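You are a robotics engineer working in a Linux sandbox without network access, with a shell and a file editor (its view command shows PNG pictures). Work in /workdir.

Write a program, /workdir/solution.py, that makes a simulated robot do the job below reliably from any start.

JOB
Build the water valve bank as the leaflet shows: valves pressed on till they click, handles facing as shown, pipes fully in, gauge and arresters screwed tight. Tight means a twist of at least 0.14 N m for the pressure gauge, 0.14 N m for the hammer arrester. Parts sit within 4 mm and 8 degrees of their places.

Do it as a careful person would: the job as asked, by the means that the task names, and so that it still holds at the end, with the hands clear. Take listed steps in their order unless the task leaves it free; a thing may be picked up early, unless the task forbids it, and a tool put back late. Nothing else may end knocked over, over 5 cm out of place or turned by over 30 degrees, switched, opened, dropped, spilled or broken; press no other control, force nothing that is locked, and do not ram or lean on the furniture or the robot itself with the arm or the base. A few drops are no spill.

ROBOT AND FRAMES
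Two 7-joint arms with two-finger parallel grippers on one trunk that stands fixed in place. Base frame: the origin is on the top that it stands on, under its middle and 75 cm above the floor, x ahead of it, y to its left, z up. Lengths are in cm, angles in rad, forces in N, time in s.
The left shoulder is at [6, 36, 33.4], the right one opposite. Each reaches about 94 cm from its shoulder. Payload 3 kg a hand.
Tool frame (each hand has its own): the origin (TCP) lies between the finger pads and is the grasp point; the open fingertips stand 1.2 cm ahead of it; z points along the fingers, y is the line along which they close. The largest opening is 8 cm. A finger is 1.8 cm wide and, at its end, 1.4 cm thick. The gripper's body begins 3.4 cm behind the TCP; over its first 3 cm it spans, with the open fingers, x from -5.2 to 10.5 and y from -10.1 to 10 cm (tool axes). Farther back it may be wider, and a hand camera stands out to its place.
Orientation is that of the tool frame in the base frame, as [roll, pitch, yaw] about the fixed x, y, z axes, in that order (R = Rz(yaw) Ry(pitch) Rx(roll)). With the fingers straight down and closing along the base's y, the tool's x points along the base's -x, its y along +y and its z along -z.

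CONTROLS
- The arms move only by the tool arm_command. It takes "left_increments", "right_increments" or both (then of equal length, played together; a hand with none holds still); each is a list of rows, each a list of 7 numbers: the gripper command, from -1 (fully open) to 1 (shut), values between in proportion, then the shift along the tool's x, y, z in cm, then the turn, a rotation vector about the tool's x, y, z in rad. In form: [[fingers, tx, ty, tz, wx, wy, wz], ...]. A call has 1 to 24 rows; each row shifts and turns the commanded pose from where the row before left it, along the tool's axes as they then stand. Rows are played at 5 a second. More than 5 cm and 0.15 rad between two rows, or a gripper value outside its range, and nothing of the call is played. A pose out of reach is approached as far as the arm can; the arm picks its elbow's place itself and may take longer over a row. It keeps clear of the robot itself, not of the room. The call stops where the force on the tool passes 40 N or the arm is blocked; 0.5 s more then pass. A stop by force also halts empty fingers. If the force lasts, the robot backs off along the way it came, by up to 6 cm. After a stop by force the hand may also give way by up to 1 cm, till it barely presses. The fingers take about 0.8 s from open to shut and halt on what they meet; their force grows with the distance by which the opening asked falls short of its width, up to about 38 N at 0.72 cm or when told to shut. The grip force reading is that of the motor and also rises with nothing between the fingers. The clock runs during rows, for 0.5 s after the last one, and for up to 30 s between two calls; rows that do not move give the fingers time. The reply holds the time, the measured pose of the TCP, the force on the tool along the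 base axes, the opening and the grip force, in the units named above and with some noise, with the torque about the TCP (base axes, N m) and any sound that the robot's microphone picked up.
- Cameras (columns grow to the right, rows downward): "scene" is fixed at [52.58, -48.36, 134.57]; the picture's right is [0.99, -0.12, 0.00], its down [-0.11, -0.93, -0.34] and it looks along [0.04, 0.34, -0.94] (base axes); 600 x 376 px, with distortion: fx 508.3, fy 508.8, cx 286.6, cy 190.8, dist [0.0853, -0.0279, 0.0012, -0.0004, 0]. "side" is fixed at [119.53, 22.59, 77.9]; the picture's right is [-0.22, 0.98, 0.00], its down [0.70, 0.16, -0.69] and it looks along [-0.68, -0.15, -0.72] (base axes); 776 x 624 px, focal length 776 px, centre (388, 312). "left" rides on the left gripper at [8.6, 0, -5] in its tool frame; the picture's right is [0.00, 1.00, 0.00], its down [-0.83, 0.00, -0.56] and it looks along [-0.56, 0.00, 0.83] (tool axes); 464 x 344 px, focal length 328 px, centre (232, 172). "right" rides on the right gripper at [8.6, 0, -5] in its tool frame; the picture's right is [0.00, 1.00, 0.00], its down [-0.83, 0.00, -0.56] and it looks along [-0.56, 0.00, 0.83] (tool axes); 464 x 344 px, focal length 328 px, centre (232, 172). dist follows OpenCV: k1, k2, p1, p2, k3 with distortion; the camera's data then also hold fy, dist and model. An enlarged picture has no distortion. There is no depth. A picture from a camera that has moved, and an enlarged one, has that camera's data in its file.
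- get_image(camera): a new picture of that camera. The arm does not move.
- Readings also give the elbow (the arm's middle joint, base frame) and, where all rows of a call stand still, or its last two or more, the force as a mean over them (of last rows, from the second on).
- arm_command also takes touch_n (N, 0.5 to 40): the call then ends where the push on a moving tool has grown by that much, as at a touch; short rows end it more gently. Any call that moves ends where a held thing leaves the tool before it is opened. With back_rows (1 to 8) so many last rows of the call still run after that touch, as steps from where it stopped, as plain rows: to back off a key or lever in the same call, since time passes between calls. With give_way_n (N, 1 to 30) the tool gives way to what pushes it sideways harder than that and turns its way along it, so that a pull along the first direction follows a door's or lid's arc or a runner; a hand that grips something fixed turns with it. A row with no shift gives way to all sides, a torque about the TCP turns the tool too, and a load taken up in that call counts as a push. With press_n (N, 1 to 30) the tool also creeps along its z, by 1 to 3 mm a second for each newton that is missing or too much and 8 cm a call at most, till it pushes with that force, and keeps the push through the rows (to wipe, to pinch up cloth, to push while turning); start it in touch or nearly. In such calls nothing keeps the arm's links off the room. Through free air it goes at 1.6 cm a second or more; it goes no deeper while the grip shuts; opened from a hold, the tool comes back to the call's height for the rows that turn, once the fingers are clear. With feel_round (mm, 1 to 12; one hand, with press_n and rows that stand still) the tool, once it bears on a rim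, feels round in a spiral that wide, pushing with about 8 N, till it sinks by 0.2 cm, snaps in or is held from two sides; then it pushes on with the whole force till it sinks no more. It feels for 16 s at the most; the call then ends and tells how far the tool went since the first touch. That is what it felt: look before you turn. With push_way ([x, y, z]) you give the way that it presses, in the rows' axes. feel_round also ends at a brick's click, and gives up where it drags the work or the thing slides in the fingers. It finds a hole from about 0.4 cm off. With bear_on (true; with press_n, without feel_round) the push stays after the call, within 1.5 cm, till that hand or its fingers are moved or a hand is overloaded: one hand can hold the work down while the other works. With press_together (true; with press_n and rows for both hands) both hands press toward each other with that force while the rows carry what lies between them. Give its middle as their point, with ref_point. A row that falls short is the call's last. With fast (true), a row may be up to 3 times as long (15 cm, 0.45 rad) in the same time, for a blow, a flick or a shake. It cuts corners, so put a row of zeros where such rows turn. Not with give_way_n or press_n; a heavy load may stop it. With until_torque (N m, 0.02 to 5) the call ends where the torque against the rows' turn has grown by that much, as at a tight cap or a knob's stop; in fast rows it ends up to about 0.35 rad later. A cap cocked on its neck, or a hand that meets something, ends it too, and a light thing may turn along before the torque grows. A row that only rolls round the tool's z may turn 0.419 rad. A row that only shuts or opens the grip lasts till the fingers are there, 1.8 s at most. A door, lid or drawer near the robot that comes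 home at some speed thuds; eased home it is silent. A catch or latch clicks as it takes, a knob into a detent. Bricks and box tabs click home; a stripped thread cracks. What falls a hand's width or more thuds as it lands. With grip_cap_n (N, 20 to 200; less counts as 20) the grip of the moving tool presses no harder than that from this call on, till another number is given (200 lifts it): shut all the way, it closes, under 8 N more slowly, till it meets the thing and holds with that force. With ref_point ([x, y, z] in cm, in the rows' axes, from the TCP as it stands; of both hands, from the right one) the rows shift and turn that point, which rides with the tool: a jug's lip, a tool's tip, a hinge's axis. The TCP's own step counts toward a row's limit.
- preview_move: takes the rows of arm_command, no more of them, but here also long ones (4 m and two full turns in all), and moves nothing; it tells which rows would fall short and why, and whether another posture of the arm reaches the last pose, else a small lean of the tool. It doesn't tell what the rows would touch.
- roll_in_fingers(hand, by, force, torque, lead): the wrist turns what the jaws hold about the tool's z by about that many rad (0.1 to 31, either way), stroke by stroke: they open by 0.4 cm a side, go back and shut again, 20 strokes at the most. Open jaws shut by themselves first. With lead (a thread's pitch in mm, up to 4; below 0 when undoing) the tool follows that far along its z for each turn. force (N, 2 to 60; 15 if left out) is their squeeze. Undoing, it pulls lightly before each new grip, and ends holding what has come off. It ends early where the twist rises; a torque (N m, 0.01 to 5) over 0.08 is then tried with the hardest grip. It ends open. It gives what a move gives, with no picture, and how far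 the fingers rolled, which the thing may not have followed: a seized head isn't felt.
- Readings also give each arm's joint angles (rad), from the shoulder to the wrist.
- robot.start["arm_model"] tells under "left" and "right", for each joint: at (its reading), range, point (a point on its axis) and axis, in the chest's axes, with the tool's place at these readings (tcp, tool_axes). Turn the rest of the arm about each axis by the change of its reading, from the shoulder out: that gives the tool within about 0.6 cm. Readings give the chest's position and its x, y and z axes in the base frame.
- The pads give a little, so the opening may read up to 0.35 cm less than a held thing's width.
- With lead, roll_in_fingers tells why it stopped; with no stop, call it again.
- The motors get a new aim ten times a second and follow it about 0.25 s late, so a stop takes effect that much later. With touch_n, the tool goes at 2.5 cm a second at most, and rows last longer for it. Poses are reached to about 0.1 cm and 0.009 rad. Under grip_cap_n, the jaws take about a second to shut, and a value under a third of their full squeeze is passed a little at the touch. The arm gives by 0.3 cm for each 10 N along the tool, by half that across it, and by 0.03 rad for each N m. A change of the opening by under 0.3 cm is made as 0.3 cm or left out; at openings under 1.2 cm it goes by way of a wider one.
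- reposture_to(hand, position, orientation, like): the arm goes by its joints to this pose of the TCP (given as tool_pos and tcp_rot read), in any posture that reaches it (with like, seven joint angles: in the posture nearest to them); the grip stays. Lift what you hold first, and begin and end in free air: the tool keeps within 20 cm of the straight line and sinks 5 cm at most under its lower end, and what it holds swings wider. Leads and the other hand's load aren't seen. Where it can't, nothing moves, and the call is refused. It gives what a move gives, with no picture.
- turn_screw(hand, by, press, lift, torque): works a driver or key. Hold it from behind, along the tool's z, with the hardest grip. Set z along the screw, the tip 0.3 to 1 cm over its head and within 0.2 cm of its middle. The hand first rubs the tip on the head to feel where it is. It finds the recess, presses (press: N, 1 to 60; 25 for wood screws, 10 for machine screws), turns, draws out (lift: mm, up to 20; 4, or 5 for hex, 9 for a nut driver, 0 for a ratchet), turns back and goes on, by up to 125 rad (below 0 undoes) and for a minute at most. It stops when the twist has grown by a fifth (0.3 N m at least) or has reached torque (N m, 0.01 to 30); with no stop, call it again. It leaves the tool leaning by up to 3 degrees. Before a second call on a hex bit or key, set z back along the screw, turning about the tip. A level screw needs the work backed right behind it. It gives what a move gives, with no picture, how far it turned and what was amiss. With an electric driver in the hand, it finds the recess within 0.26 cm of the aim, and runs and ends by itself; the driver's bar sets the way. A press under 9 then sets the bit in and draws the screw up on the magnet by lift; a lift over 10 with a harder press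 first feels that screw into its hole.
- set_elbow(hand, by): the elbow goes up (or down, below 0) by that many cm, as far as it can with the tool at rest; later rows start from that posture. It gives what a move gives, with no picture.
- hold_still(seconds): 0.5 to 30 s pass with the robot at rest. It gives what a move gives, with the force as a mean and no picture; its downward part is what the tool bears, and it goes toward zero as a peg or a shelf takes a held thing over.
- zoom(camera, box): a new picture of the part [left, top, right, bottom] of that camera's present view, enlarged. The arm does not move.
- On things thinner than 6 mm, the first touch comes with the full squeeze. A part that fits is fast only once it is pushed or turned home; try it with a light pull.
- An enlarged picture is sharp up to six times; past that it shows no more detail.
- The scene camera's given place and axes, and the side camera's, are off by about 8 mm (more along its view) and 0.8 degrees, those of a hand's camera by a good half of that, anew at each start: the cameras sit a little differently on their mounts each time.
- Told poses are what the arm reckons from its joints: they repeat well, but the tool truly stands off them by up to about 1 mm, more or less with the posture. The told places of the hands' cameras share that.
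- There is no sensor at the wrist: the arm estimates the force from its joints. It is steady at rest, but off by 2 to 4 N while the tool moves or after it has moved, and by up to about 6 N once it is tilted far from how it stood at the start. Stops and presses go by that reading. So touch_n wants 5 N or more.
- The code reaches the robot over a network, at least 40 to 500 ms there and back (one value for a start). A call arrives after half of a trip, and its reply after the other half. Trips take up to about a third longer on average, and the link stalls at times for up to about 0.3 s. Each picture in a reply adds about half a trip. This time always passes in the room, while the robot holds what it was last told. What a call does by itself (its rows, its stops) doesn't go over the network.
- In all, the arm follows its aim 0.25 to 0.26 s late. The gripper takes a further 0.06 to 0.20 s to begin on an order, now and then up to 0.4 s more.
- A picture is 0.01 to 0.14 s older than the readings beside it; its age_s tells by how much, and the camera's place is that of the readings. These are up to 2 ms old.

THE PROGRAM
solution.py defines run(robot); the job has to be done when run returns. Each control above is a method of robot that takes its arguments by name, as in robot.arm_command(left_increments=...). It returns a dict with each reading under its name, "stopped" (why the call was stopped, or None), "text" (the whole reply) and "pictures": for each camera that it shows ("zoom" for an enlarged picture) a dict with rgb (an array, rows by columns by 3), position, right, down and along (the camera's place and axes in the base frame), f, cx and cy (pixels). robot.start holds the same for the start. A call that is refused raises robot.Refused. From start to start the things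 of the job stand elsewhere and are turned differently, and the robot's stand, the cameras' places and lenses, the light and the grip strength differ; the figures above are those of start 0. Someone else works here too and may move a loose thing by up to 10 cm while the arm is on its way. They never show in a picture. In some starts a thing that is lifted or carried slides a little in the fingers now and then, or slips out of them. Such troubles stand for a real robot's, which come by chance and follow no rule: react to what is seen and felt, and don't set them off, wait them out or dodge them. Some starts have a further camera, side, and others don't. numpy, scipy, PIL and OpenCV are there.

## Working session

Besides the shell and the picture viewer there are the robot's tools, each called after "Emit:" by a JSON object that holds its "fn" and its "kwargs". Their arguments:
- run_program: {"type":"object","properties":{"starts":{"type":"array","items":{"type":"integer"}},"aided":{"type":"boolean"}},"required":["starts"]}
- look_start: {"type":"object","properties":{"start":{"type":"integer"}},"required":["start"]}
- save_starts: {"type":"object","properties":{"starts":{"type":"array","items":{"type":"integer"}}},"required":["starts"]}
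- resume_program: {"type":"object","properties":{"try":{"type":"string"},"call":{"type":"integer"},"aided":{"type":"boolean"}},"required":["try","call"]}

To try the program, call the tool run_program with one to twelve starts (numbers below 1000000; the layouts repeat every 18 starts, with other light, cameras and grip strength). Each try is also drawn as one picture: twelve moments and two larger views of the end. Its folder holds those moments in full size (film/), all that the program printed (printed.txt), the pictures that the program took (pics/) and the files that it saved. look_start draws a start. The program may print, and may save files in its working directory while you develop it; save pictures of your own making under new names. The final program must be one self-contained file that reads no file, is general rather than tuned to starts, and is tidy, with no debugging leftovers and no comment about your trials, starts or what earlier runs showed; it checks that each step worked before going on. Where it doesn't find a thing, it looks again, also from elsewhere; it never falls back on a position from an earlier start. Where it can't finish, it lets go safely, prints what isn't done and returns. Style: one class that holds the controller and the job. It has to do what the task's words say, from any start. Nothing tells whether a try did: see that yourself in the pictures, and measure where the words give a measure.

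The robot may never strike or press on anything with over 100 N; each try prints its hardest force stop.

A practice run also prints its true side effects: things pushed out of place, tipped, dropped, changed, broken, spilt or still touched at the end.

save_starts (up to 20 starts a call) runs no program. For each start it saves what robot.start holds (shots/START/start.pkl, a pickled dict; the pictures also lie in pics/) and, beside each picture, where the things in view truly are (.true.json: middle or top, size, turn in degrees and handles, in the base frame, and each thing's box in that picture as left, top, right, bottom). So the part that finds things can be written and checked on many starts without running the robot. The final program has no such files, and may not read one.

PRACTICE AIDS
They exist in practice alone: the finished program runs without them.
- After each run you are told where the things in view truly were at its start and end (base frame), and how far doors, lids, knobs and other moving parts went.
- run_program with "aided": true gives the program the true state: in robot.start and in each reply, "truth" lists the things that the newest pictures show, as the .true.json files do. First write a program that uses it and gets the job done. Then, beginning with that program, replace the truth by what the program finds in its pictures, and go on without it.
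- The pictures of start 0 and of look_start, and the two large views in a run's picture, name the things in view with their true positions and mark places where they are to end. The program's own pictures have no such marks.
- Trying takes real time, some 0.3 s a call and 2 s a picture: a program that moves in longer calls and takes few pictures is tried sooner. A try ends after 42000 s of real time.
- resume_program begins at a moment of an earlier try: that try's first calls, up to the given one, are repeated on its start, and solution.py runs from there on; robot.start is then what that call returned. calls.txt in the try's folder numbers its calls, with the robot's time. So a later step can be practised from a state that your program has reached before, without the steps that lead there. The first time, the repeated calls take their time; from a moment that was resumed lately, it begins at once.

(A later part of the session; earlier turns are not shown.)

```bash
cd /workdir && cat src/70_handling.py
```

```text
    # ------------------------------------------------------------ choosing how to hold a part

    def placing(self, hand, grip, kind, place):
        """The best tool pose that puts a part so held at the place, with its cost; or None."""
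        things, options = self.things(), []
        for spin in [0] if kind.handle else around(12):
            tool = place @ turned(spin * Z) @ inverse(grip)
            room = hand_room([tool, raised(tool, 3)], 2 * kind.girth + 1.2, things, 1.2)
            if room > 0.3 and (posture := self.posture_for(hand, [raised(tool, 12), raised(tool, 5), tool], things)):
                options.append((posture[1] + 1.2 - room, tool))
        return min(options, key=lambda option: option[0], default=None)

    def grasp_options(self, parts, uses, things, limit):
        """Free ways to take the parts from above, roughly cheapest first, with the least cost still to come."""
        options = []
        for thing in parts:
            holds = [grasp for grasp in thing.kind.grasps if grasp.use in uses]
            squares, _, own_uses, costs = map(np.array, zip(*holds))
            for flip, (skew, penalty) in itertools.product(thing.kind.flips, SKEWS):
                tools = thing.pose @ flip @ squares @ skew
                totals = costs + penalty + 2.5 * np.arccos(np.clip(-tools[:, 2, 2], -1, 1))
                fitting = (tools[:, 2, 2] < -0.55) & (totals < limit) & ((own_uses != MOUNT) | (not penalty))
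                options += [(totals[k], thing, flip, holds[k], skew, tools[k]) for k in np.flatnonzero(fitting)]
        options.sort(key=lambda option: option[0])
        for first in range(0, len(options), 100):
            batch = options[first:first + 100]
            tools, widths = np.array([option[5] for option in batch]), np.array([option[3].width for option in batch])
            plays = [(widths + play, grasp_rooms(tools, widths + play, things), penalty) for play, penalty in ((1.6, 0), (0.9, 0.6))]
            for k, (cost, thing, flip, grasp, skew, tool) in enumerate(batch):
                extra, opening = min((penalty + 2 * max(0.5 - rooms[k], 0) if rooms[k] > 0.12 else math.inf, openings[k])
                                     for openings, rooms, penalty in plays)
                if extra < math.inf and hand_room([flip @ grasp.pose], grasp.width + 0.4, [body(thing.shape)], 0.1) > 0.03:
                    yield cost, SimpleNamespace(cost=cost + extra, part=thing, flip=flip, grasp=grasp, skew=skew,
                                                tool=tool, opening=opening)

    def plan_pick(self, parts, seat=None, uses=(MOUNT, PASS, SHIFT), limit=20.0, foreseen=()):
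        """The cheapest free and reachable way to take one of the parts, for that seat or just away; or None."""
        things, best, reaches, placings = self.things() + list(foreseen), None, {}, {}
        for least, plan in self.grasp_options(parts, uses, things, limit):
            if least + 0.15 > limit:
                break
            for hand in HANDS:
                way = [backed(plan.tool, 16), backed(plan.tool, 7), plan.tool]
                region = hand, id(plan.part), (5 * plan.tool[:3, ::2][:, :2]).round().astype(int).tobytes()
                if plan.cost + reaches.get(region, 0) + 0.15 > limit:
                    continue
                posture = self.posture_for(hand, way, things)
                reaches[region] = posture[1] if posture else math.inf
                total = plan.cost + reaches[region]
                for snag in self.snags:
                    distance, angle = gap(plan.tool, snag.tool)
                    total += 0.8 * (distance < 1.5 and angle < 0.3) + 0.4 * (distance < 4 and snag.hand == hand) * (1 + (angle < 0.8))
                if posture and seat and seat.kind is plan.part.kind and plan.grasp.use == MOUNT:
                    key = hand, seat.kind.handle and id(plan.grasp)
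                    if key not in placings:
                        placings[key] = self.placing(hand, inverse(plan.grasp.pose), seat.kind, self.bank.pose @ seat.pose)
                    total += 0.3 * placings[key][0] if placings[key] else math.inf
                if total < limit:
                    limit, best = total, SimpleNamespace(**{**vars(plan), "hand": hand, "cost": total})
        return best

    def prospect(self, thing, **options):
        """The way to take a part from where it is once all valves are on the manifold, or None."""
        seat = next((seat for seat in self.undone() if seat.kind is thing.kind), None)
        valves = [body(seat.kind.shape, self.bank.pose @ seat.pose) for seat in self.undone() if seat.kind.handle]
        return self.plan_pick([thing], seat, foreseen=valves + [thing], **options)

    def plan_put_down(self, hand):
        """A free spot for the held part, upright if the hold allows, else as it lay: the tool's pose and the part there.

        Spots from which it is easily taken on to its seat come first.
        """
        hold, things = self.held[hand], self.things()
        kind, above_board = hold.part.kind, without(things, self.table, self.board)
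        rest = kind.rests[0].pose if hold.grip[2, 2] < -0.7 else frame(axes=hold.lay[:3, :3])
        rest = frame(-apply(rest, kind.middle) * (1, 1, 0) - apply(rest, corners_of(kind.shape))[:, 2].min() * Z) @ rest
        places = np.array([self.board.pose @ frame((*spot, BOARD_TOP), rot(spin * Z)) @ rest
                           for spot, spin in itertools.product(FREE_SPOTS, around(8))])
        tools = places @ inverse(hold.grip)
        rooms = np.minimum(distances(apply(places, kind.skin.points[::2]), above_board, 2).min(1),
                           hand_rooms(tools, hold.width + 1.2, above_board, 2))
        reaches = np.linalg.norm(tools[:, None, :2, 3] - [arm.points[0, :2] for arm in self.arms.values()], axis=2)
        costs = 0.02 * np.abs(reaches - 52).sum(1) + 0.02 * np.linalg.norm(places[:, :3, 3] - hold.part.pose[:3, 3], axis=1) - rooms
        easy, others = [], []
        for k in sorted(np.flatnonzero(rooms > 0.5), key=costs.__getitem__):
            way = [raised(tools[k], 13), raised(tools[k], 6), tools[k]]
            if len(easy) < 3 and hand_room(way, hold.width, above_board, 1) > 0.5 and (posture := self.posture_for(hand, way, things)):
                thing = body(kind.shape, places[k], kind=kind, match=1.0)
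                later = posture[1] < 1.5 and self.prospect(thing, uses=(MOUNT, PASS), limit=4.4)
                (easy if later else others).append((costs[k] + 2 * posture[1] + (later.cost if later else 0), tools[k], thing))
        if not easy + others:
            raise RuntimeError(f"there is no free spot for the {kind.name}")
        return min(easy or others, key=lambda plan: plan[0])[1:]

    def plan_meeting(self, giver, seat):
        """Where the other hand can take the part over by its top; the hands lean toward each other."""
        taker, hold, things, options = OTHER[giver], self.held[giver], self.things(), []
        kind = hold.part.kind
        giving = hand_bodies(np.eye(4), hold.width) + hand_bodies(np.eye(4), hold.width + 1.6)
        mounting = [grasp for grasp in kind.grasps if grasp.use == MOUNT]
        for flip, grasp in itertools.product(kind.flips, mounting):
            relative = hold.grip @ flip @ grasp.pose
            room = hand_room([backed(relative, distance) for distance in (0, 3, 7)], grasp.width + 1.4, giving, 1.0)
            if room > 0.15:
                options.append((grasp.cost - room, flip, grasp, relative))
        toward = math.atan2(*(self.arms[taker].points[0] - self.arms[giver].points[0])[1::-1])
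        best = None
        for cost, flip, grasp, relative in sorted(options, key=lambda option: option[0])[:10]:
            if best and cost + 0.6 > best.cost:
                break
            placing = self.placing(taker, inverse(grasp.pose), kind, self.bank.pose @ seat.pose)
            meeting = frame(relative[:3, 3] / 2, axes_from(Z + relative[:3, 2] - 0.05 * X, Z - relative[:3, 2]))
            for (spot, height), swing, roll in itertools.product(MEETING_SPOTS, (0, -0.4, 0.4), (0, -0.4, 0.4)):
                total = cost + 0.3 * placing[0] + 0.05 * height + 0.2 * abs(roll) if placing else math.inf
                if total + 0.6 > (best.cost if best else 1e9):
                    continue
                axes = axes_from(-Z, heading(toward + swing)) @ rot(roll * X)
                offer = frame(apply(self.board.pose, spot) + (12 + height) * Z, axes) @ inverse(meeting)
                take = offer @ relative
                if hand_room([offer, take], 6, things, 3) < 2.2:
                    continue
                first = self.posture_for(giver, [offer, backed(offer, 12)], things)
                if first:
                    arm = self.arm_bodies(giver, first[0], hold.width)
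                    second = self.posture_for(taker, [backed(take, 18), backed(take, 7), take], things + arm)
                    if second and total + first[1] + second[1] < (best.cost if best else math.inf):
                        best = SimpleNamespace(cost=total + first[1] + second[1], offer=offer, flip=flip, grasp=grasp)
        return best

    # ------------------------------------------------------------ taking, passing and putting down

    def shut_on(self, hand, thing, grasp):
        self.fingers[hand] = 1.0
        self.stay(hand, 1, grip_cap_n=200)
        if abs(self.width(hand) - grasp.width) > 0.55:
            self.open_to(hand, min(grasp.width + 1.6, 8))
            raise RuntimeError(f"the {hand} hand missed the {thing.kind.name}")
        met, closing = inverse(thing.pose) @ self.tool(hand), grasp.pose[:3, 1]
        centred = met[:3, 3] + closing * (closing @ (grasp.pose[:3, 3] - met[:3, 3]))
        grip = inverse(frame(centred, np.roll(axes_from(closing, met[:3, 2]), -1, axis=1)))
        self.held[hand] = SimpleNamespace(part=thing, grip=grip, taken=grip, width=self.width(hand), lay=thing.pose)

    def let_go(self, hand, play=1.2):
        self.open_to(hand, min(self.held.pop(hand).width + play, 8))

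    def approach(self, plan):
        self.park(OTHER[plan.hand])
        self.travel(plan.hand, backed(plan.tool, 16), backed(plan.tool, 7), plan.tool)
        self.open_to(plan.hand, plan.opening)

    def pick(self, plan):
        """Closes in on a part, looking twice on the way; returns False if things are not as planned."""
        hand, thing = plan.hand, plan.part
        self.snags.append(plan)
        self.approach(plan)
        for distance in (7, 2.5):
            view = self.look(hand)
            present = self.glance(view, thing)
            if present and distance == 7 and thing.kind.handle and not upright(thing):
                if wrong_way_up(thing, self.enlarge(hand, view, middle_of(thing), 7.5), self.scenery(thing)):
                    thing.pose = thing.pose @ end_over_end(thing.kind.length)
            tool = thing.pose @ plan.flip @ plan.grasp.pose @ plan.skew
            shift, turn = gap(tool, plan.tool)
            room = grasp_rooms(tool[None], np.array([plan.opening]), self.things())[0]
            if not present or shift > 1.5 or turn > 0.3 or room < -0.03:
                self.slide(hand, backed(plan.tool, 16))
                return False
            self.move(hand, backed(tool, distance), **({"touch_n": 10} if distance < 7 else {}))
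        self.move(hand, tool, 0.5, touch_n=10)
        thing.pose = thing.pose @ plan.flip
        self.shut_on(hand, thing, plan.grasp)
        self.snags.pop()
        self.loose = without(self.loose, thing)
        self.move(hand, raised(self.tool(hand), 3), 1.0)
        self.slide(hand, raised(self.tool(hand), 10))
        self.check_hold(hand)
        return True

    def hand_over(self, giver, meeting):
        taker, hold = OTHER[giver], self.held[giver]
        self.travel(giver, meeting.offer, backed(meeting.offer, 12))
        self.check_hold(giver)
        take = hold.part.pose @ meeting.flip @ meeting.grasp.pose
        self.open_to(taker, meeting.grasp.width + 1.4)
        self.travel(taker, backed(take, 18), backed(take, 7), take)
        self.move(taker, backed(take, 6))
        self.check_hold(giver)
        thing = body(hold.part.shape, hold.part.pose @ meeting.flip, kind=hold.part.kind)
        free = part_freedom(thing, 0.12, 0.01, None, thing.kind.middle)
        fit(thing, [self.look(taker)], self.scenery(), [free], (0.5, 0.25, 0.12))
        take = thing.pose @ meeting.grasp.pose
        if hand_room([take], self.width(taker), hand_bodies(self.tool(giver), hold.width), 1) < 0:
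            raise RuntimeError(f"the {thing.kind.name} has slid too far to be passed on")
        self.move(taker, backed(take, 2.5), 1.5)
        self.move(taker, take, 0.5, touch_n=10)
        self.shut_on(taker, thing, meeting.grasp)
        self.let_go(giver, 1.6)
        self.move(giver, backed(self.tool(giver), 12), 2.0)
        self.check_hold(taker)
        self.park(giver)

    def put_down(self, hand):
        tool, thing = self.plan_put_down(hand)
        self.travel(hand, raised(tool, 13), tool)
        self.move(hand, raised(tool, 2), touch_n=10)
        self.slide(hand, raised(tool, -1.0), 0.2, touch_n=6)
        self.let_go(hand)
        self.loose.append(thing)
        self.withdraw(hand)

    def withdraw(self, hand):
        self.slide(hand, backed(self.tool(hand), 4), 1.5)
        self.slide(hand, raised(self.tool(hand), 9))

    def neighbours(self, parts):
        return [other for other in without(self.loose, *parts)
                if any(np.linalg.norm(middle_of(other) - middle_of(thing)) < 8 for thing in parts)]

    def hemmed_in(self):
        """The loose parts that would be hard to get at once the remaining valves are on the manifold."""
        ports = [apply(self.bank.pose, seat.pose[:3, 3]) for seat in self.undone() if seat.kind.handle]
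        return [thing for thing in self.loose if any(np.linalg.norm(middle_of(thing) - port) < 13 for port in ports)
                and not self.prospect(thing, limit=6.5)]

    def fetch(self, seat):
        """Ends with a hand holding a part for the seat by its top, along its axis; returns that hand.

        Parts that a valve on this seat might hem in are taken first, or else moved away.
        """
        for _ in range(12):
            urgent = self.hemmed_in() if seat.kind.handle else []
            wanted = [thing for thing in self.loose if thing.kind is seat.kind]
            clearing = self.plan_pick(urgent, seat) or self.plan_pick(self.neighbours(urgent))
            plan = clearing or self.plan_pick(wanted, seat) or self.plan_pick(self.neighbours(wanted))
            if plan is None:
                break
            if not self.pick(plan):
                continue
            if plan.part.kind is seat.kind and not (clearing and without(urgent, plan.part)):
                if plan.grasp.use == MOUNT:
                    return plan.hand
                if plan.grasp.use == PASS and (meeting := self.plan_meeting(plan.hand, seat)):
                    self.hand_over(plan.hand, meeting)
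                    return OTHER[plan.hand]
            self.put_down(plan.hand)
        raise RuntimeError(f"no {seat.kind.name} could be taken")
```

```bash
cd /workdir && cat src/80_joining.py
```

```text
    # ------------------------------------------------------------ joining

    def aim(self, hand, seat):
        """Looks at the held part and its seat; returns the tool pose that would seat it."""
        hold = self.held[hand]
        place = self.seat_in(self.check_hold(hand), seat, hold.part)
        if not seat.kind.handle:
            place[:3, :3] = axes_from(Z, hold.part.pose[:3, 0])
        return place @ inverse(hold.grip)

    def push(self, hand, force, goal=None, **options):
        """Presses straight down for a while, easing sideways over the goal if one is given; returns how far the hand sank."""
        before = self.tool(hand)
        rows = [] if goal is None else rows_between(before, raised(goal, before[2, 3] - goal[2, 3]), self.fingers[hand], 0.05)
        self.play(hand, rows + [[self.fingers[hand]] + [0.0] * 6] * 8, press_n=force, push_way=(-before[2, :3]).tolist(), **options)
        return before[2, 3] - self.tool(hand)[2, 3]

    def set_on(self, hand, seat):
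        """Brings the held part down till it has entered its mate, and counts it as mounted."""
        kind, place, thing = seat.kind, self.bank.pose @ seat.pose, self.held[hand].part
        thing.clicked = False
        placing = self.placing(hand, self.held[hand].grip, kind, place)
        if placing is None:
            raise RuntimeError(f"the {kind.name} cannot be seated the way it is held")
        top = max([11.0] + [other.pose[2, 3] + other.kind.length for other in self.mounted])
        self.travel(hand, raised(placing[1], top + 3 - place[2, 3]), raised(placing[1], 5), placing[1])
        goal = self.aim(hand, seat)
        self.move(hand, raised(goal, self.tool(hand)[2, 3] - goal[2, 3]))
        self.move(hand, raised(goal, kind.entry + 3), touch_n=10)

        def entered(goal):
            return self.tool(hand)[2, 3] - goal[2, 3] < min(kind.entry - 0.35, 1.2)

        for attempt, aside in enumerate((0, 0, 0.25, -0.25, 0.5, -0.5)):
            for height in (1.2, 0.4):
                goal = self.aim(hand, seat) @ frame(aside * X)
                self.move(hand, raised(goal, kind.entry + height), 1.0, touch_n=10)
            self.slide(hand, goal, 0.25, touch_n=6)
            met_rim = not entered(goal)
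            feeling = {"feel_round": 2} if attempt and met_rim else {}
            self.push(hand, 8 if kind.threaded else 28 if attempt else 24, **feeling)
            if not met_rim or entered(goal) and entered(self.aim(hand, seat)):
                thing.seat, thing.place, thing.right, thing.doubts = seat, seat.pose, False, 0
                self.mounted.append(thing)
                return
            self.push(hand, 4)
            self.move(hand, raised(self.tool(hand), 1.5), 0.5)
        raise RuntimeError(f"the {kind.name} did not go onto its mate")

    def draw_off(self, hand):
        """Pulls lightly at a held part that is mounted; returns whether it came off."""
        thing = self.held[hand].part
        clear = raised(self.tool(hand), thing.kind.entry + 1)
        if all(self.slide(hand, clear, 0.5, touch_n=10) for _ in range(2)):
            return False
        self.mounted = without(self.mounted, thing)
        self.slide(hand, raised(clear, 9))
        self.check_hold(hand)
        return True

    def wrong_end_on(self, hand):
        """Presses the held valve on till it clicks, setting it straight as the arm gives.

        One that goes all the way down without a click, and then comes off again, was on by the wrong end.
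        """
        valve = self.held[hand].part
        for attempt in range(5):
            if valve.clicked:
                break
            goal = self.aim(hand, valve.seat)
            if attempt > 1 and self.tool(hand)[2, 3] - goal[2, 3] < 0.18:
                self.push(hand, 5)
                valve.clicked = not self.draw_off(hand)
                return not valve.clicked
            self.push(hand, 30, goal)
        return False

    def turn_over(self, hand, seat):
        """Passes a valve that is held by its foot to the other hand, and returns that hand."""
        hold = self.held[hand]
        flip = end_over_end(seat.kind.length)
        hold.part.pose, hold.grip, hold.taken, hold.lay = hold.part.pose @ flip, hold.grip @ flip, hold.taken @ flip, hold.part.pose @ flip
        if (meeting := self.plan_meeting(hand, seat)) is None:
            raise RuntimeError(f"the {seat.kind.name} cannot be turned over the way it is held")
        self.hand_over(hand, meeting)
        return OTHER[hand]

    def press_home(self, hand, seat):
        """Presses the part till it sinks no more, squares its handle and lets go; returns whether it is firm."""
        firm = any(self.push(hand, 30) < 0.03 for _ in range(6))
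        self.push(hand, 5)
        for _ in range(3 if seat.kind.handle else 0):
            tool, goal = self.tool(hand), self.aim(hand, seat)
            spin = rotvec(goal[:3, :3] @ tool[:3, :3].T)[2]
            if abs(spin) < 0.03:
                break
            axis = frame(self.held[hand].part.pose[:3, 3])
            self.slide(hand, axis @ turned(spin * Z) @ inverse(axis) @ tool)
        firm = firm and (self.held[hand].part.clicked or not seat.kind.handle)
        self.let_go(hand)
        return firm

    def screw_tight(self, hand, seat):
        """Runs the part down its thread, then twists on till the fingers slip; returns whether it is tight."""
        width, tool = self.held[hand].width, self.tool(hand)
        centre = self.held[hand].part.pose[:2, 3]
        self.let_go(hand)
        self.slide(hand, frame((*centre, tool[2, 3]), axes_from(-Z, tool[:3, 0])))
        for _ in range(6):
            text = self.call("roll_in_fingers", hand=hand, by=6.28, force=15, torque=0.2, lead=2.0)["text"]
            if "rose" in text or "nothing" in text:
                break
        self.fingers[hand] = 1.0
        self.stay(hand, 1, grip_cap_n=20 if width > 4 else 200)
        self.play(hand, [[1.0, 0, 0, 0, 0, 0, 0.05]] * 9)
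        twist = self.stay(hand, 3)[hand + "_wrist_torque"][2]
        self.open_to(hand, width + 1.2)
        return twist - self.stay(hand, 3)[hand + "_wrist_torque"][2] > 1.4 * TIGHT

    def secure(self, hand):
        """Fastens a held part that has entered its mate, lets go and looks whether it is right."""
        thing = self.held[hand].part
        fast = self.screw_tight(hand, thing.seat) if thing.kind.threaded else self.press_home(hand, thing.seat)
        self.move(hand, backed(self.tool(hand), 6), 2.0)
        height, spin = self.check_seat(self.aligned([self.look(hand)], thing), thing)
        thing.right = fast and height < 0.3 and spin < 0.07
        self.slide(hand, raised(self.tool(hand), 7))

    def grip_again(self, thing):
        """Takes a mounted part by its top once more, after pulling any pipes in the way; returns the hand."""
        while (plan := self.plan_pick([thing], uses=[MOUNT])) is None:
            pipes = [other for other in self.mounted if other.seat.pose[2, 3] > thing.seat.pose[2, 3]
                     and gap(other.pose, thing.pose)[0] < 13]
            if not pipes:
                raise RuntimeError(f"the {thing.seat.name} cannot be gripped again")
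            self.pull_out(min(pipes, key=lambda pipe: gap(pipe.pose, thing.pose)[0]))
        hand = plan.hand
        self.approach(plan)
        self.move(hand, backed(plan.tool, 7), touch_n=10)
        self.check_seat(self.aligned([self.look(hand)], thing), thing)
        tool = thing.pose @ plan.grasp.pose
        self.move(hand, backed(tool, 3), touch_n=10)
        self.move(hand, tool, 0.5, touch_n=10)
        self.shut_on(hand, thing, plan.grasp)
        return hand

    def pull_out(self, pipe):
        hand = self.grip_again(pipe)
        pipe.right = False
        if not self.draw_off(hand):
            raise RuntimeError(f"the {pipe.seat.name} does not come out again")
        self.put_down(hand)

    # ------------------------------------------------------------ the job

    def recover(self):
        """Puts down whatever is still held and gets both hands clear."""
        for hand in HANDS:
            if hand in self.held and (not self.holds(hand) or len(self.held) > 1 or not without([self.held[hand].part], *self.mounted)):
                self.let_go(hand)
        for hand in sorted(HANDS, key=lambda hand: hand in self.held):
            if gap(self.tool(hand), PARKING[hand])[0] > 2:
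                self.withdraw(hand)
            if hand in self.held:
                self.put_down(hand)
            self.park(hand)

    def retire(self):
        """Leaves the hands empty and clear, whatever has gone wrong before."""
        for _ in range(3):
            try:
                return self.recover()
            except RuntimeError as trouble:
                print(f"Clearing the hands: {trouble}")
        for hand in list(self.held):
            self.slide(hand, raised(self.tool(hand), -30), 0.5, touch_n=6)
            self.let_go(hand)
            self.withdraw(hand)

    def undone(self):
        return without(STEPS, *(thing.seat for thing in self.mounted if thing.right))

    def mount(self, seat):
        """Gets a part onto the seat and fast, or fastens again the one that is there."""
        thing = next((thing for thing in self.mounted if thing.seat is seat), None)
        if thing is None:
            hand = self.fetch(seat)
            self.set_on(hand, seat)
        else:
            hand = self.grip_again(thing)
        for _ in range(3):
            if not (seat.kind.handle and self.wrong_end_on(hand)):
                return self.secure(hand)
            hand = self.turn_over(hand, seat)
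            self.set_on(hand, seat)
        raise RuntimeError(f"the {seat.kind.name} does not click either way up")

    def build(self):
        """Works through the leaflet, mending what goes wrong on the way."""
        tries, troubled = Counter(), False
        while self.undone():
            seat = self.undone()[0]
            tries[seat.name] += 1
            if tries[seat.name] > 8:
                raise RuntimeError(f"the {seat.name} could not be mounted")
            try:
                if troubled:
                    self.recover()
                    self.survey([seat.kind])
                    troubled = False
                self.mount(seat)
                if not seat.kind.threaded and not any(other.kind is seat.kind for other in self.undone()):
                    self.inspect()
            except RuntimeError as trouble:
                print(f"{seat.name}: {trouble}")
                troubled = True

    def begin(self):
        for hand in HANDS:
            self.slide(hand, raised(self.tool(hand), 8))
            self.park(hand)
        self.find_bank()
        self.calibrate()
        self.survey(KINDS)

    def work(self):
        try:
            self.begin()
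            self.build()
        except RuntimeError as trouble:
            print(f"Stopped: {trouble}")
        self.retire()
        print("Not done: " + ", ".join(seat.name for seat in self.undone()) if self.undone() else "The valve bank is built.")


def run(robot):
    ValveBankJob(robot).work()
```

```bash
cd /workdir && cat src/50_control.py
```

```text
# ---------------------------------------------------------------- the controller and the job

SEED_SPREAD = np.random.default_rng(0).normal(size=(32, 7)) * (1.0, 0.3, 0.4, 0.4, 0.8, 0.5, 1.6)
PARKING = {hand: frame((36, side * 66, 40), axes_from(-Z, heading(-side * 2.2))) for hand, side in zip(HANDS, (1, -1))}

# A station: the x and y looked at, the distance, the side that the camera is on, and the tool's lean.
CALIBRATION_STATIONS = [(0, 0, 27, -QUARTER, 0), (-9, 0, 25, math.pi, 0.35), (8, 0, 27, QUARTER, 0),
                        (9, 0, 22, -2.4, 0), (-6, 0, 22, -0.8, 0), (0, 0, 30, 2.4, 0)]
SURVEY_STATIONS = [
    {"right": [(-24, 5, 37, -QUARTER, 0), (-10, 8, 35, -2.4, 0)],
     "left": [(28, 2, 33, math.pi, 0), (28, 1, 33, 1.9, 0), (-31, -2, 35, 0, 0), (-28, 4, 35, 2.4, 0.25)]},
    {"right": [(-33, 2, 30, -0.8, 0), (-10, 12, 30, -QUARTER, 0.2), (-8, -9, 32, -QUARTER, 0)],
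     "left": [(34, 8, 30, 2.6, 0), (5, 0, 36, math.pi, 0.3), (-33, -7, 28, -0.8, 0.25), (-31, 12, 28, 0, 0.25)]},
    {"right": [(-15, -8, 34, math.pi, 0.2), (5, -5, 34, -2.2, 0.2)],
     "left": [(40, 15, 36, math.pi, 0), (10, 12, 32, -QUARTER, 0.2), (25, -5, 32, 2.6, 0.2), (-42, 2, 34, 0, 0)]}]
INSPECTION_STATIONS = [(-2, 2, 39, side, 0) for side in (-2.4, -QUARTER, -0.7)]
# Where hands may meet: a spot above the board and an extra height. Where a part may be put down.
MEETING_SPOTS = [((x, y, 0), height) for height in (0, 4, 9) for x, y in ((-24, 2), (-17, -1), (-30, 0))]
MEETING_SPOTS += [((-8, y, 0), 15) for y in (0, -8)]
FREE_SPOTS = list(itertools.product(np.arange(-35.9, 37, 3.4), (-2.7, 5.2, 9, 12, 14.5)))


class ValveBankJob:
    """Steps that fail raise RuntimeError; `build` catches it, makes things safe and tries again."""

    def __init__(self, robot):
        self.robot = robot
        self.reading = dict(robot.start)
        chest = frame(robot.start["chest position"], np.array(robot.start["chest axes"]).T)
        self.arms = {hand: arm_chain(robot.start["arm_model"][hand], chest) for hand in HANDS}
        self.fingers = {hand: -1.0 for hand in HANDS}
        self.held = {}
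        self.mounts = {camera: body([], gain=np.ones(3, np.float32), aligned=False) for camera in robot.start["pictures"]}
        self.first_pictures = robot.start["pictures"]
        self.fixed_cameras = [camera for camera in self.first_pictures if camera not in HANDS]
        self.table, self.stand = body(TABLE), body([MAST] + [arm.pedestal for arm in self.arms.values()])
        self.bank, self.board, self.rack, self.leaflet = body([]), body([]), body([]), body([])
        self.unseen, self.grounds = body(UNSEEN_TABLE), (self.board, self.bank)
        self.loose, self.mounted = [], []
        self.parked = {hand: [] for hand in HANDS}  # each arm's links as they stand while it waits
        self.snags = []  # plans to take a part that came to nothing

    # ------------------------------------------------------------ readings and moves

    def call(self, control, **arguments):
        try:
            reply = getattr(self.robot, control)(**arguments)
        except self.robot.Refused as refusal:
            raise RuntimeError(f"{control} was refused ({refusal})") from None
        self.reading.update(reply)
        sounds = " ".join(line for line in reply["text"].splitlines() if line.startswith("heard"))
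        for hand, hold in self.held.items():
            hold.part.pose = self.tool(hand) @ hold.grip
            if "snap" in sounds or "click" in sounds:
                hold.part.clicked = True
        return reply

    def tool(self, hand):
        axes = Rotation.from_euler("xyz", self.reading[hand + "_tcp_rot"]).as_matrix()
        return frame(self.reading[hand + "_tool_pos"], axes)

    def joints(self, hand):
        return np.array(self.reading[hand + "_joint angles"])

    def width(self, hand):
        return self.reading[hand + "_width"]

    def play(self, hand, rows, **options):
        for first in range(0, len(rows), 24):
            reply = self.call("arm_command", **{hand + "_increments": rows[first:first + 24]}, **options)
            if reply["stopped"]:
                break
        return reply

    def stay(self, hand, count, **options):
        return self.play(hand, [[self.fingers[hand]] + [0.0] * 6] * count, **options)

    def open_to(self, hand, width):
        self.fingers[hand] = 1 - width / 4
        self.stay(hand, 1)

    def slide(self, hand, goal, stride=3.0, **options):
        """A straight move that may end early; returns why it did."""
        return self.play(hand, rows_between(self.tool(hand), goal, self.fingers[hand], stride), **options)["stopped"]

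    def move(self, hand, goal, stride=3.0, **options):
        """A straight move that has to arrive; a second go takes up what the arm had given under a load."""
        for _ in range(2):
            stopped = self.slide(hand, goal, stride, **options)
            distance, angle = gap(self.tool(hand), goal)
            if stopped or distance < 0.25 or np.linalg.norm(self.reading[hand + "_force"]) > 8:
                break
        if "leant on" in self.reading["text"]:
            raise RuntimeError(f"the {hand} arm has met something")
        if distance > 0.6 or angle > 0.05:
            raise RuntimeError(f"the {hand} hand did not arrive ({stopped or 'it fell short'})")

    # ------------------------------------------------------------ planning clear of things

    def link_bodies(self, hand, posture):
        motions = link_motions(self.arms[hand], posture)[0]
        return [body(shape, motions[k]) for k, shape in self.arms[hand].links.items()]

    def arm_bodies(self, hand, posture, width):
        return self.link_bodies(hand, posture) + hand_bodies(tool_poses(self.arms[hand], posture)[0], width)

    def things(self, *left_out):
        return [self.table, self.stand, self.rack, self.unseen] + self.scenery(*left_out)

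    def scenery(self, *left_out):
        return without([self.bank, self.board, self.leaflet] + self.loose + self.mounted, *left_out)

    def obstacles(self, hand):
        other = OTHER[hand]
        load = [self.held[other].part] if other in self.held else []
        return self.things() + self.arm_bodies(other, self.joints(other), self.width(other)) + load

    def link_points(self, hand, postures):
        arm = self.arms[hand]
        motions = link_motions(arm, postures)
        return np.vstack([apply(motions[:, k], points).reshape(-1, 3) for k, points in arm.skins.items()])

    def posture_for(self, hand, poses, obstacles):
        """The easiest posture at the first pose from which straight moves lead through the others.

        Returns it with its cost, or None. Passing close to the leaflet costs extra, as its place is less sure.
        """
        arm, obstacles, options = self.arms[hand], obstacles + self.parked[OTHER[hand]], []
        found = reaching(arm, poses[-1], np.vstack([self.joints(hand), (arm.low + arm.high) / 2 + SEED_SPREAD]), 0.6)
        costs = strain(arm, found).sum(1) + 0.03 * np.abs(found - self.joints(hand)).max(1)
        for k in sorted(np.unique(costs.round(1), return_index=True)[1], key=costs.__getitem__):
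            chain = [found[k:k + 1]]
            for pose in poses[-2::-1]:
                chain.append(reaching(arm, pose, chain[-1]) if len(chain[-1]) else chain[-1])
            if costs[k] < 2 and len(chain[-1]) and clearance(points := self.link_points(hand, np.vstack(chain)), obstacles, 2) > 1.5:
                closeness = 4.5 - clearance(points, [self.leaflet], 4.5)
                options.append((chain[-1][0], strain(arm, np.vstack(chain)).sum(1).max() + 1.5 * closeness))
                if not closeness:
                    break
        return min(options, key=lambda option: option[1], default=None)

    def route(self, hand, end):
        """Postures from the present one to `end`, with free joint moves between them.

        Where it can, the way leads high enough to clear even parts that stand where none are known.
        """
        arm, start, obstacles = self.arms[hand], self.joints(hand), self.obstacles(hand)
        cushion = [body(UNSEEN_PARTS, self.board.pose)] if self.board.shape else []
        carried = [PALM_POINTS, finger_points(self.width(hand))[::3]]
        if hand in self.held:
            carried.append(apply(self.held[hand].grip, self.held[hand].part.kind.skin.points[::3]))
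        carried, known = np.vstack(carried), {}

        def room(a, b):
            key = (a.tobytes(), b.tobytes())
            if key not in known:
                steps = np.linspace(a, b, 1 + math.ceil(np.abs(b - a) @ (20, 20, 12, 14, 6, 6, 4)))
                points = np.vstack([self.link_points(hand, steps), *apply(tool_poses(arm, steps), carried)])
                known[key] = clearance(points, obstacles, 2.5), clearance(points, cushion, 1.0)
            return known[key]

        def lifted(posture):
            pose = tool_poses(arm, posture)[0]
            inward = unit((arm.points[0] - pose[:3, 3]) * (1, 1, 0)) * (np.linalg.norm(pose[:2, 3] - arm.points[0, :2]) > 65)
            return [posture] + [above for height in (7, 15, 25)
                                for above in reaching(arm, frame(height * (Z + 0.3 * inward)) @ pose, posture)]

        def length(way):
            return sum(1 + np.abs(b - a).max() for a, b in zip(way, way[1:]) if a is not b)

        routes = sorted(([start, a, b, end] for a, b in itertools.product(lifted(start), lifted(end))), key=length)
        middles = np.clip((start + end) / 2 + 0.4 * SEED_SPREAD - (0, 0.3, 0, 0, 0, 0, 0), arm.low + 0.15, arm.high - 0.15)
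        routes += [[start, a, middle, b, end] for middle in middles for _, a, b, _ in routes[len(routes) // 2::4]]
        wanted = min(room(start, start)[0], room(end, end)[0]) - 0.4
        for (cushioned, needed), way in itertools.product(((True, wanted), (False, wanted), (False, wanted / 3)), routes):
            legs = list(zip(way, way[1:]))
            if (not cushioned or all(room(*leg)[1] > 0.5 for leg in legs[1:-1])) and all(room(*leg)[0] > needed for leg in legs):
                return [start] + [b for a, b in legs if a is not b]
        raise RuntimeError(f"no free way for the {hand} arm")

    def swing(self, hand, start, end, pose=None):
        """A move by the joints, split where it would curve too far; rows stand in if it is refused."""
        poses = tool_poses(self.arms[hand], np.linspace(start, end, 9))
        path = poses[:, :3, 3]
        curve = np.linalg.norm(path - np.linspace(path[0], path[-1], 9), axis=1).max()
        if curve > 14 or path[:, 2].min() < min(path[0, 2], path[-1, 2]) - 3:
            self.swing(hand, start, (start + end) / 2)
            self.swing(hand, (start + end) / 2, end, pose)
            return
        pose = poses[-1] if pose is None else pose
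        try:
            stopped = self.call("reposture_to", hand=hand, position=pose[:3, 3].tolist(), like=end.tolist(),
                                orientation=Rotation.from_matrix(pose[:3, :3]).as_euler("xyz").tolist())["stopped"]
        except RuntimeError:
            chain = [self.tool(hand), *poses[1:-1], pose]
            rows = [row for a, b in zip(chain, chain[1:]) for row in rows_between(a, b, self.fingers[hand], 4.0)]
            stopped = self.play(hand, rows)["stopped"]
        if stopped or gap(self.tool(hand), pose)[0] > 1.5:
            raise RuntimeError(f"the {hand} arm did not get through ({stopped or 'out of reach'})")

    def travel(self, hand, *poses):
        """Goes through free air to the first pose, in a posture that also suits the others."""
        plan = self.posture_for(hand, poses, self.obstacles(hand))
        if plan is None:
            raise RuntimeError(f"the {hand} arm cannot reach there")
        way = self.route(hand, plan[0])
        for start, end in zip(way, way[1:]):
            self.swing(hand, start, end, poses[0] if end is way[-1] else None)

    def park(self, hand):
        if gap(self.tool(hand), PARKING[hand])[0] > 2:
            self.travel(hand, PARKING[hand])
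            self.parked[hand] = self.link_bodies(hand, self.joints(hand))
```

```bash
cd /workdir && cat src/60_looking.py
```

```text
    # ------------------------------------------------------------ looking

    def look(self, camera, box=None):
        if camera in HANDS and box is None:
            picture = self.call("get_image", camera=camera)["pictures"][camera]
        else:
            height, width = self.first_pictures[camera]["rgb"].shape[:2]
            picture = self.call("zoom", camera=camera, box=box or [0, 0, width, height])["pictures"]["zoom"]
        screens = [self.stand, self.rack]
        for hand in HANDS:
            screens += hand_bodies(self.tool(hand), self.width(hand), hand != camera)
            screens += self.link_bodies(hand, self.joints(hand)) if hand != camera else []
        return view_of(picture, self.mounts[camera], screens)

    def enlarge(self, camera, whole, target, height):
        """A new view of that many cm around a target in the camera's whole view."""
        half = whole.size / 2 * min(height * scale_at(whole, target) / whole.size[1], 1)
        centre = np.clip(project(whole, target), half, whole.size - half)
        return self.look(camera, np.clip([centre - half, centre + half], 0, whole.size).ravel().tolist())

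    def tile(self, camera, x):
        """An enlarged view from a fixed camera of the board around that x."""
        whole = view_of(self.first_pictures[camera], self.mounts[camera])
        return self.enlarge(camera, whole, apply(self.board.pose, (x, 3, 3)), 48)

    def peer(self, hand, station):
        """A view from a station, which is given in the board's frame; None if the hand cannot get there."""
        x, y, distance, side, lean = station
        pose = self.board.pose @ looking_at((x, y, 3), distance, side, lean)
        if hand_room([pose], self.width(hand), self.obstacles(hand), 3) < 2:
            return None
        try:
            self.travel(hand, pose)
        except RuntimeError:
            return None
        return self.look(hand)

    def put_board(self, pose):
        """At the start the manifold lies in the middle of the board, and so tells where that is."""
        for thing in (self.bank, self.board, self.rack, self.unseen):
            thing.pose = pose

    def find_bank(self):
        def views():
            yield from (self.look(camera) for camera in self.fixed_cameras)
            for hand, side in zip(HANDS, (1, -1)):
                self.travel(hand, looking_at((55, side * 10, 0), 55, math.pi, 0))
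                yield self.look(hand)
                self.park(hand)

        pose = next((pose for view in views() if (pose := manifold_in(view)) is not None), None)
        if pose is None:
            raise RuntimeError("the manifold was not found")
        self.bank.shape, self.board.shape, self.rack.shape = MANIFOLD.shape, BOARD, RACK
        self.unseen.shape = UNSEEN_PARTS
        self.put_board(pose)

    def align_fixed_cameras(self):
        """Corrects their places by the bank, and finds the leaflet with them."""
        sightings = []
        for camera in self.fixed_cameras:
            mount = self.mounts[camera]
            mount.pose = np.eye(4)
            mount.aligned = fit(self.bank, [self.tile(camera, 0)], [], [freedom(mount, 0.9, 0.015)],
                                (4, 3, 2, 1, 0.5, 0.25)) > 0.6
            if mount.aligned:
                mount.gain = mount.gain * balance([self.look(camera)], self.board, [self.bank])
            else:
                mount.pose = np.eye(4)
            sightings.append(leaflet_in(self.look(camera), self.board))
        clarity, pose = max(sightings, key=lambda sighting: sighting[0])
        self.leaflet.shape, self.leaflet.pose = (LEAFLET, pose) if clarity > 0.07 else (BEHIND_BOARD, self.board.pose)

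    def calibrate(self):
        """Finds where each hand's camera truly sits, and with them where the bank is."""
        views = []
        for hand in ("right", "left"):
            self.align_fixed_cameras()
            own = []
            for station in CALIBRATION_STATIONS:
                if len(own) < 4 and (view := self.peer(hand, station)):
                    if not views + own and (pose := manifold_in(view)) is not None:
                        self.put_board(pose)
                    own.append(view)
            self.park(hand)
            views += own
            free = [level_freedom(self.bank)] + [freedom(self.mounts[name], (0.4, 0.4, 0.9), 0.01) for name in HANDS]
            fit(self.bank, views, [], free, (1.5, 1.0, 0.6))
            free += [freedom(view.station, 0.05, 0.001) for view in views]
            if len(own) < 2 or fit(self.bank, views, [], free, (0.4, 0.2, 0.12)) < 0.6:
                raise RuntimeError(f"the {hand} hand's camera could not be calibrated")
            self.put_board(self.bank.pose)
            self.mounts[hand].gain = balance(own, self.board, [self.bank])
        self.align_fixed_cameras()

    def needed(self, kind):
        """How many parts of the kind should be lying about."""
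        taken = self.mounted + [hold.part for hold in self.held.values()]
        return sum(seat.kind is kind for seat in STEPS) - sum(thing.kind is kind for thing in taken)

    def missing(self):
        sure = [thing.kind for thing in self.loose if thing.match > (0.6 if upright(thing) else 0.7)]
        return [kind for kind in KINDS if sum(other is kind for other in sure) < self.needed(kind)]

    def search(self, views):
        """Checks the known loose parts against the views, and seeks the missing ones in them."""
        for thing in list(self.loose):
            others = self.scenery(thing)
            if any(in_sight(view, thing, others) > 0.8 for view in views):
                trial = confirmed(thing, views, self.grounds, others)
                self.loose = without(self.loose, thing) + [trial] * int(trial.match > 0.55)
        for usual in (True, True, False):
            for thing in new_parts(views, self.missing(), usual, self.grounds, self.scenery()):
                if any(thing.kind is kind for kind in self.missing()):
                    self.loose.append(thing)

    def survey(self, kinds):
        """Looks the board over, from further stations as long as any part of these kinds is missing."""
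        self.unseen.shape = UNSEEN_PARTS
        for hand in HANDS:
            self.park(hand)
        cameras = [camera for camera in self.fixed_cameras if self.mounts[camera].aligned]
        for camera in cameras:
            if self.follow_bank(self.tile(camera, 0)) is not None:
                break
        for stations in SURVEY_STATIONS:
            views = [self.tile(camera, x) for camera in cameras for x in (-30, -8, 29)]
            for hand, own in stations.items():
                views = [view for station in own if (view := self.peer(hand, station))] + views
                self.park(hand)
            self.search(views)
            if len(without(kinds, *self.missing())) == len(kinds):
                break
        self.unseen.shape = []

    def glance(self, view, target):
        """Brings what a hand's view shows up to date; returns whether the target is still there."""
        for thing in list(self.loose):
            others, trial = self.scenery(thing), copy_of(thing)
            if thing is target or (in_sight(view, thing, others) > 0.8
                                   and settle(copy_of(thing), [view], self.grounds, others, (0.3, 0.15)) < 0.6):
                trial.match = settle(trial, [view], self.grounds, others)
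                shifted = gap(trial.pose, thing.pose)[0] > 0.7
                if trial.match < (0.5 if thing is target and (shifted or not upright(thing)) else 0.35):
                    self.loose = without(self.loose, thing)
                elif thing is target or shifted:
                    bed(trial, [view], self.grounds, others)
                    thing.pose = trial.pose
        kinds = [kind for kind in KINDS if self.needed(kind)]
        self.loose += [thing for thing in new_parts([view], kinds, True, self.grounds, self.scenery()) if thing.match > 0.68]
        return any(thing is target for thing in self.loose)

    def holds(self, hand):
        return abs(self.width(hand) - self.held[hand].width) < 0.55

    def check_hold(self, hand):
        """Measures how the part sits in the fingers: as it was taken, unless the view shows that it slid."""
        hold, view, tool = self.held[hand], self.look(hand), self.tool(hand)
        pads = tool[:3, ::2]
        downward = frame(axes=np.roll(axes_from(tool[:3, 1], -pads @ pads[2] + 0.01 * tool[:3, 2]), -1, axis=1))
        others = self.scenery(hold.part)

        def trial(drop, shift, slack, spans):
            thing = body(hold.part.shape, frame(drop * downward[:3, 2]) @ tool @ hold.taken, kind=hold.part.kind)
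            turn = slack * (0.006 + 0.01 * Y + 0.03 * thing.kind.handle * np.abs(thing.pose[:3, 2] @ downward[:3, :3]))
            thing.match = fit(thing, [view], others, [part_freedom(thing, shift, turn, downward, inverse(hold.taken)[:3, 3])], spans)
            thing.merit = thing.match + pinned(thing, view, others, downward[:3, 2])
            return thing

        best = steady = trial(0, (0.1, 0.1, 0.1), 1, (0.3, 0.15, 0.1))
        for drop in (0, 0.8, 1.6, 2.4):
            if best.merit < 1.8:
                slid = trial(drop, (0.13, 0.1, 2.5), 1 + hold.part.kind.handle, (0.8, 0.4, 0.2, 0.12, 0.1))
                best = slid if slid.merit > max(best.merit, steady.merit + 0.2) else best
        if not self.holds(hand) or best.match < 0.4:
            raise RuntimeError(f"the {hold.part.kind.name} is not in the {hand} hand as it should be")
        hold.part.pose, hold.grip = best.pose, inverse(tool) @ best.pose
        if best is not steady:
            hold.taken = hold.grip
        return view

    def follow_bank(self, view, *left_out):
        """The manifold lies loose, so it is found anew; returns its pose as this very view shows it, or None."""
        shape = sum((moved(thing.shape, thing.place) for thing in without(self.mounted, *left_out)), self.bank.shape)
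        in_the_way = self.loose + list(left_out)

        def trial(pose, slack, spans):
            built = body(shape, pose)
            free = freedom(built, (slack, slack, 0.12), (0.002, 0.002, slack / 25))
            built.match = fit(built, [view], in_the_way, [free], spans)
            return built

        best = trial(self.bank.pose, 0.2, (0.4, 0.2, 0.12))
        if best.match < 0.8:
            far = trial(self.bank.pose, 1.5, (1.5, 1.0, 0.6, 0.3, 0.2, 0.12))
            best = far if far.match > best.match + 0.04 else best
        if best.match < 0.5 and (pose := manifold_in(view)) is not None:
            best = max(best, trial(pose, 1.0, (0.6, 0.3, 0.2, 0.12)), key=lambda built: built.match)
        if best.match < 0.45:
            return None
        self.bank.pose = frame(best.pose[:3, 3] * (1, 1, 0), axes_from(Z, best.pose[:3, 0]))
        for thing in without(self.mounted, *(hold.part for hold in self.held.values())):
            thing.pose = self.bank.pose @ thing.place
        return best.pose

    def seat_in(self, view, seat, thing):
        """The seat's pose as this very view shows it, which takes out the errors of arm and camera."""
        pose = self.follow_bank(view, thing)
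        if pose is None:
            raise RuntimeError("the manifold is not where it was")
        return frame(apply(pose, seat.pose[:3, 3]), (self.bank.pose @ seat.pose)[:3, :3])

    def aligned(self, views, *left_out):
        """Those of the views that show the manifold, corrected so that they agree on where it is."""
        seen = [(view, pose) for view in views if (pose := self.follow_bank(view, *left_out)) is not None]
        if not seen:
            raise RuntimeError("the manifold is not where it was")
        for view, pose in seen:
            view.station.pose = inverse(camera_pose(view)) @ self.bank.pose @ inverse(pose) @ camera_pose(view)
        return [view for view, _ in seen]

    def check_seat(self, views, thing):
        """Measures how far a mounted part stands above its place, and how far it is turned from it."""
        def trial(spin):
            other = body(thing.shape, self.bank.pose @ thing.place @ turned(spin * Z), kind=thing.kind)
            free = part_freedom(other, (0.05, 0.05, 1.0), (0.005, 0.005, 0.3), None, (0, 0, 0))
            other.match = fit(other, views, self.scenery(thing), [free], (1.5, 0.8, 0.4, 0.2, 0.12))
            return other

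        best = trial(0)
        if thing.kind.handle and best.match < 0.75:
            spun = max(map(trial, around(8)[1:]), key=lambda other: other.match)
            best = spun if spun.match > best.match + 0.1 else best
        if best.match < 0.45:
            self.mounted = without(self.mounted, thing)
            raise RuntimeError(f"the {thing.seat.name} did not stay on its seat")
        offset = inverse(self.bank.pose @ thing.seat.pose) @ best.pose
        height, spin = offset[2, 3], rotvec(offset)[2]
        thing.place = raised(thing.seat.pose, height * (height > 0.3)) @ turned(spin * Z)
        thing.pose = self.bank.pose @ thing.place
        return height, abs(spin)

    def inspect(self):
        """Looks the mounted parts over; one that has moved on its seat since is due again."""
        self.park("left")
        views = self.aligned([view for station in INSPECTION_STATIONS if (view := self.peer("right", station))])
        for thing in self.mounted:
            clear = [view for view in views if in_sight(view, thing, self.scenery(thing)) > 0.6]
            if len(clear) > 1 and thing.right and thing.doubts < 4:
                height, spin = self.check_seat(clear, thing)
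                if height > (0.4 if thing.kind.handle else 1.4) or spin > 0.105:
                    thing.right, thing.doubts = False, thing.doubts + 1
```

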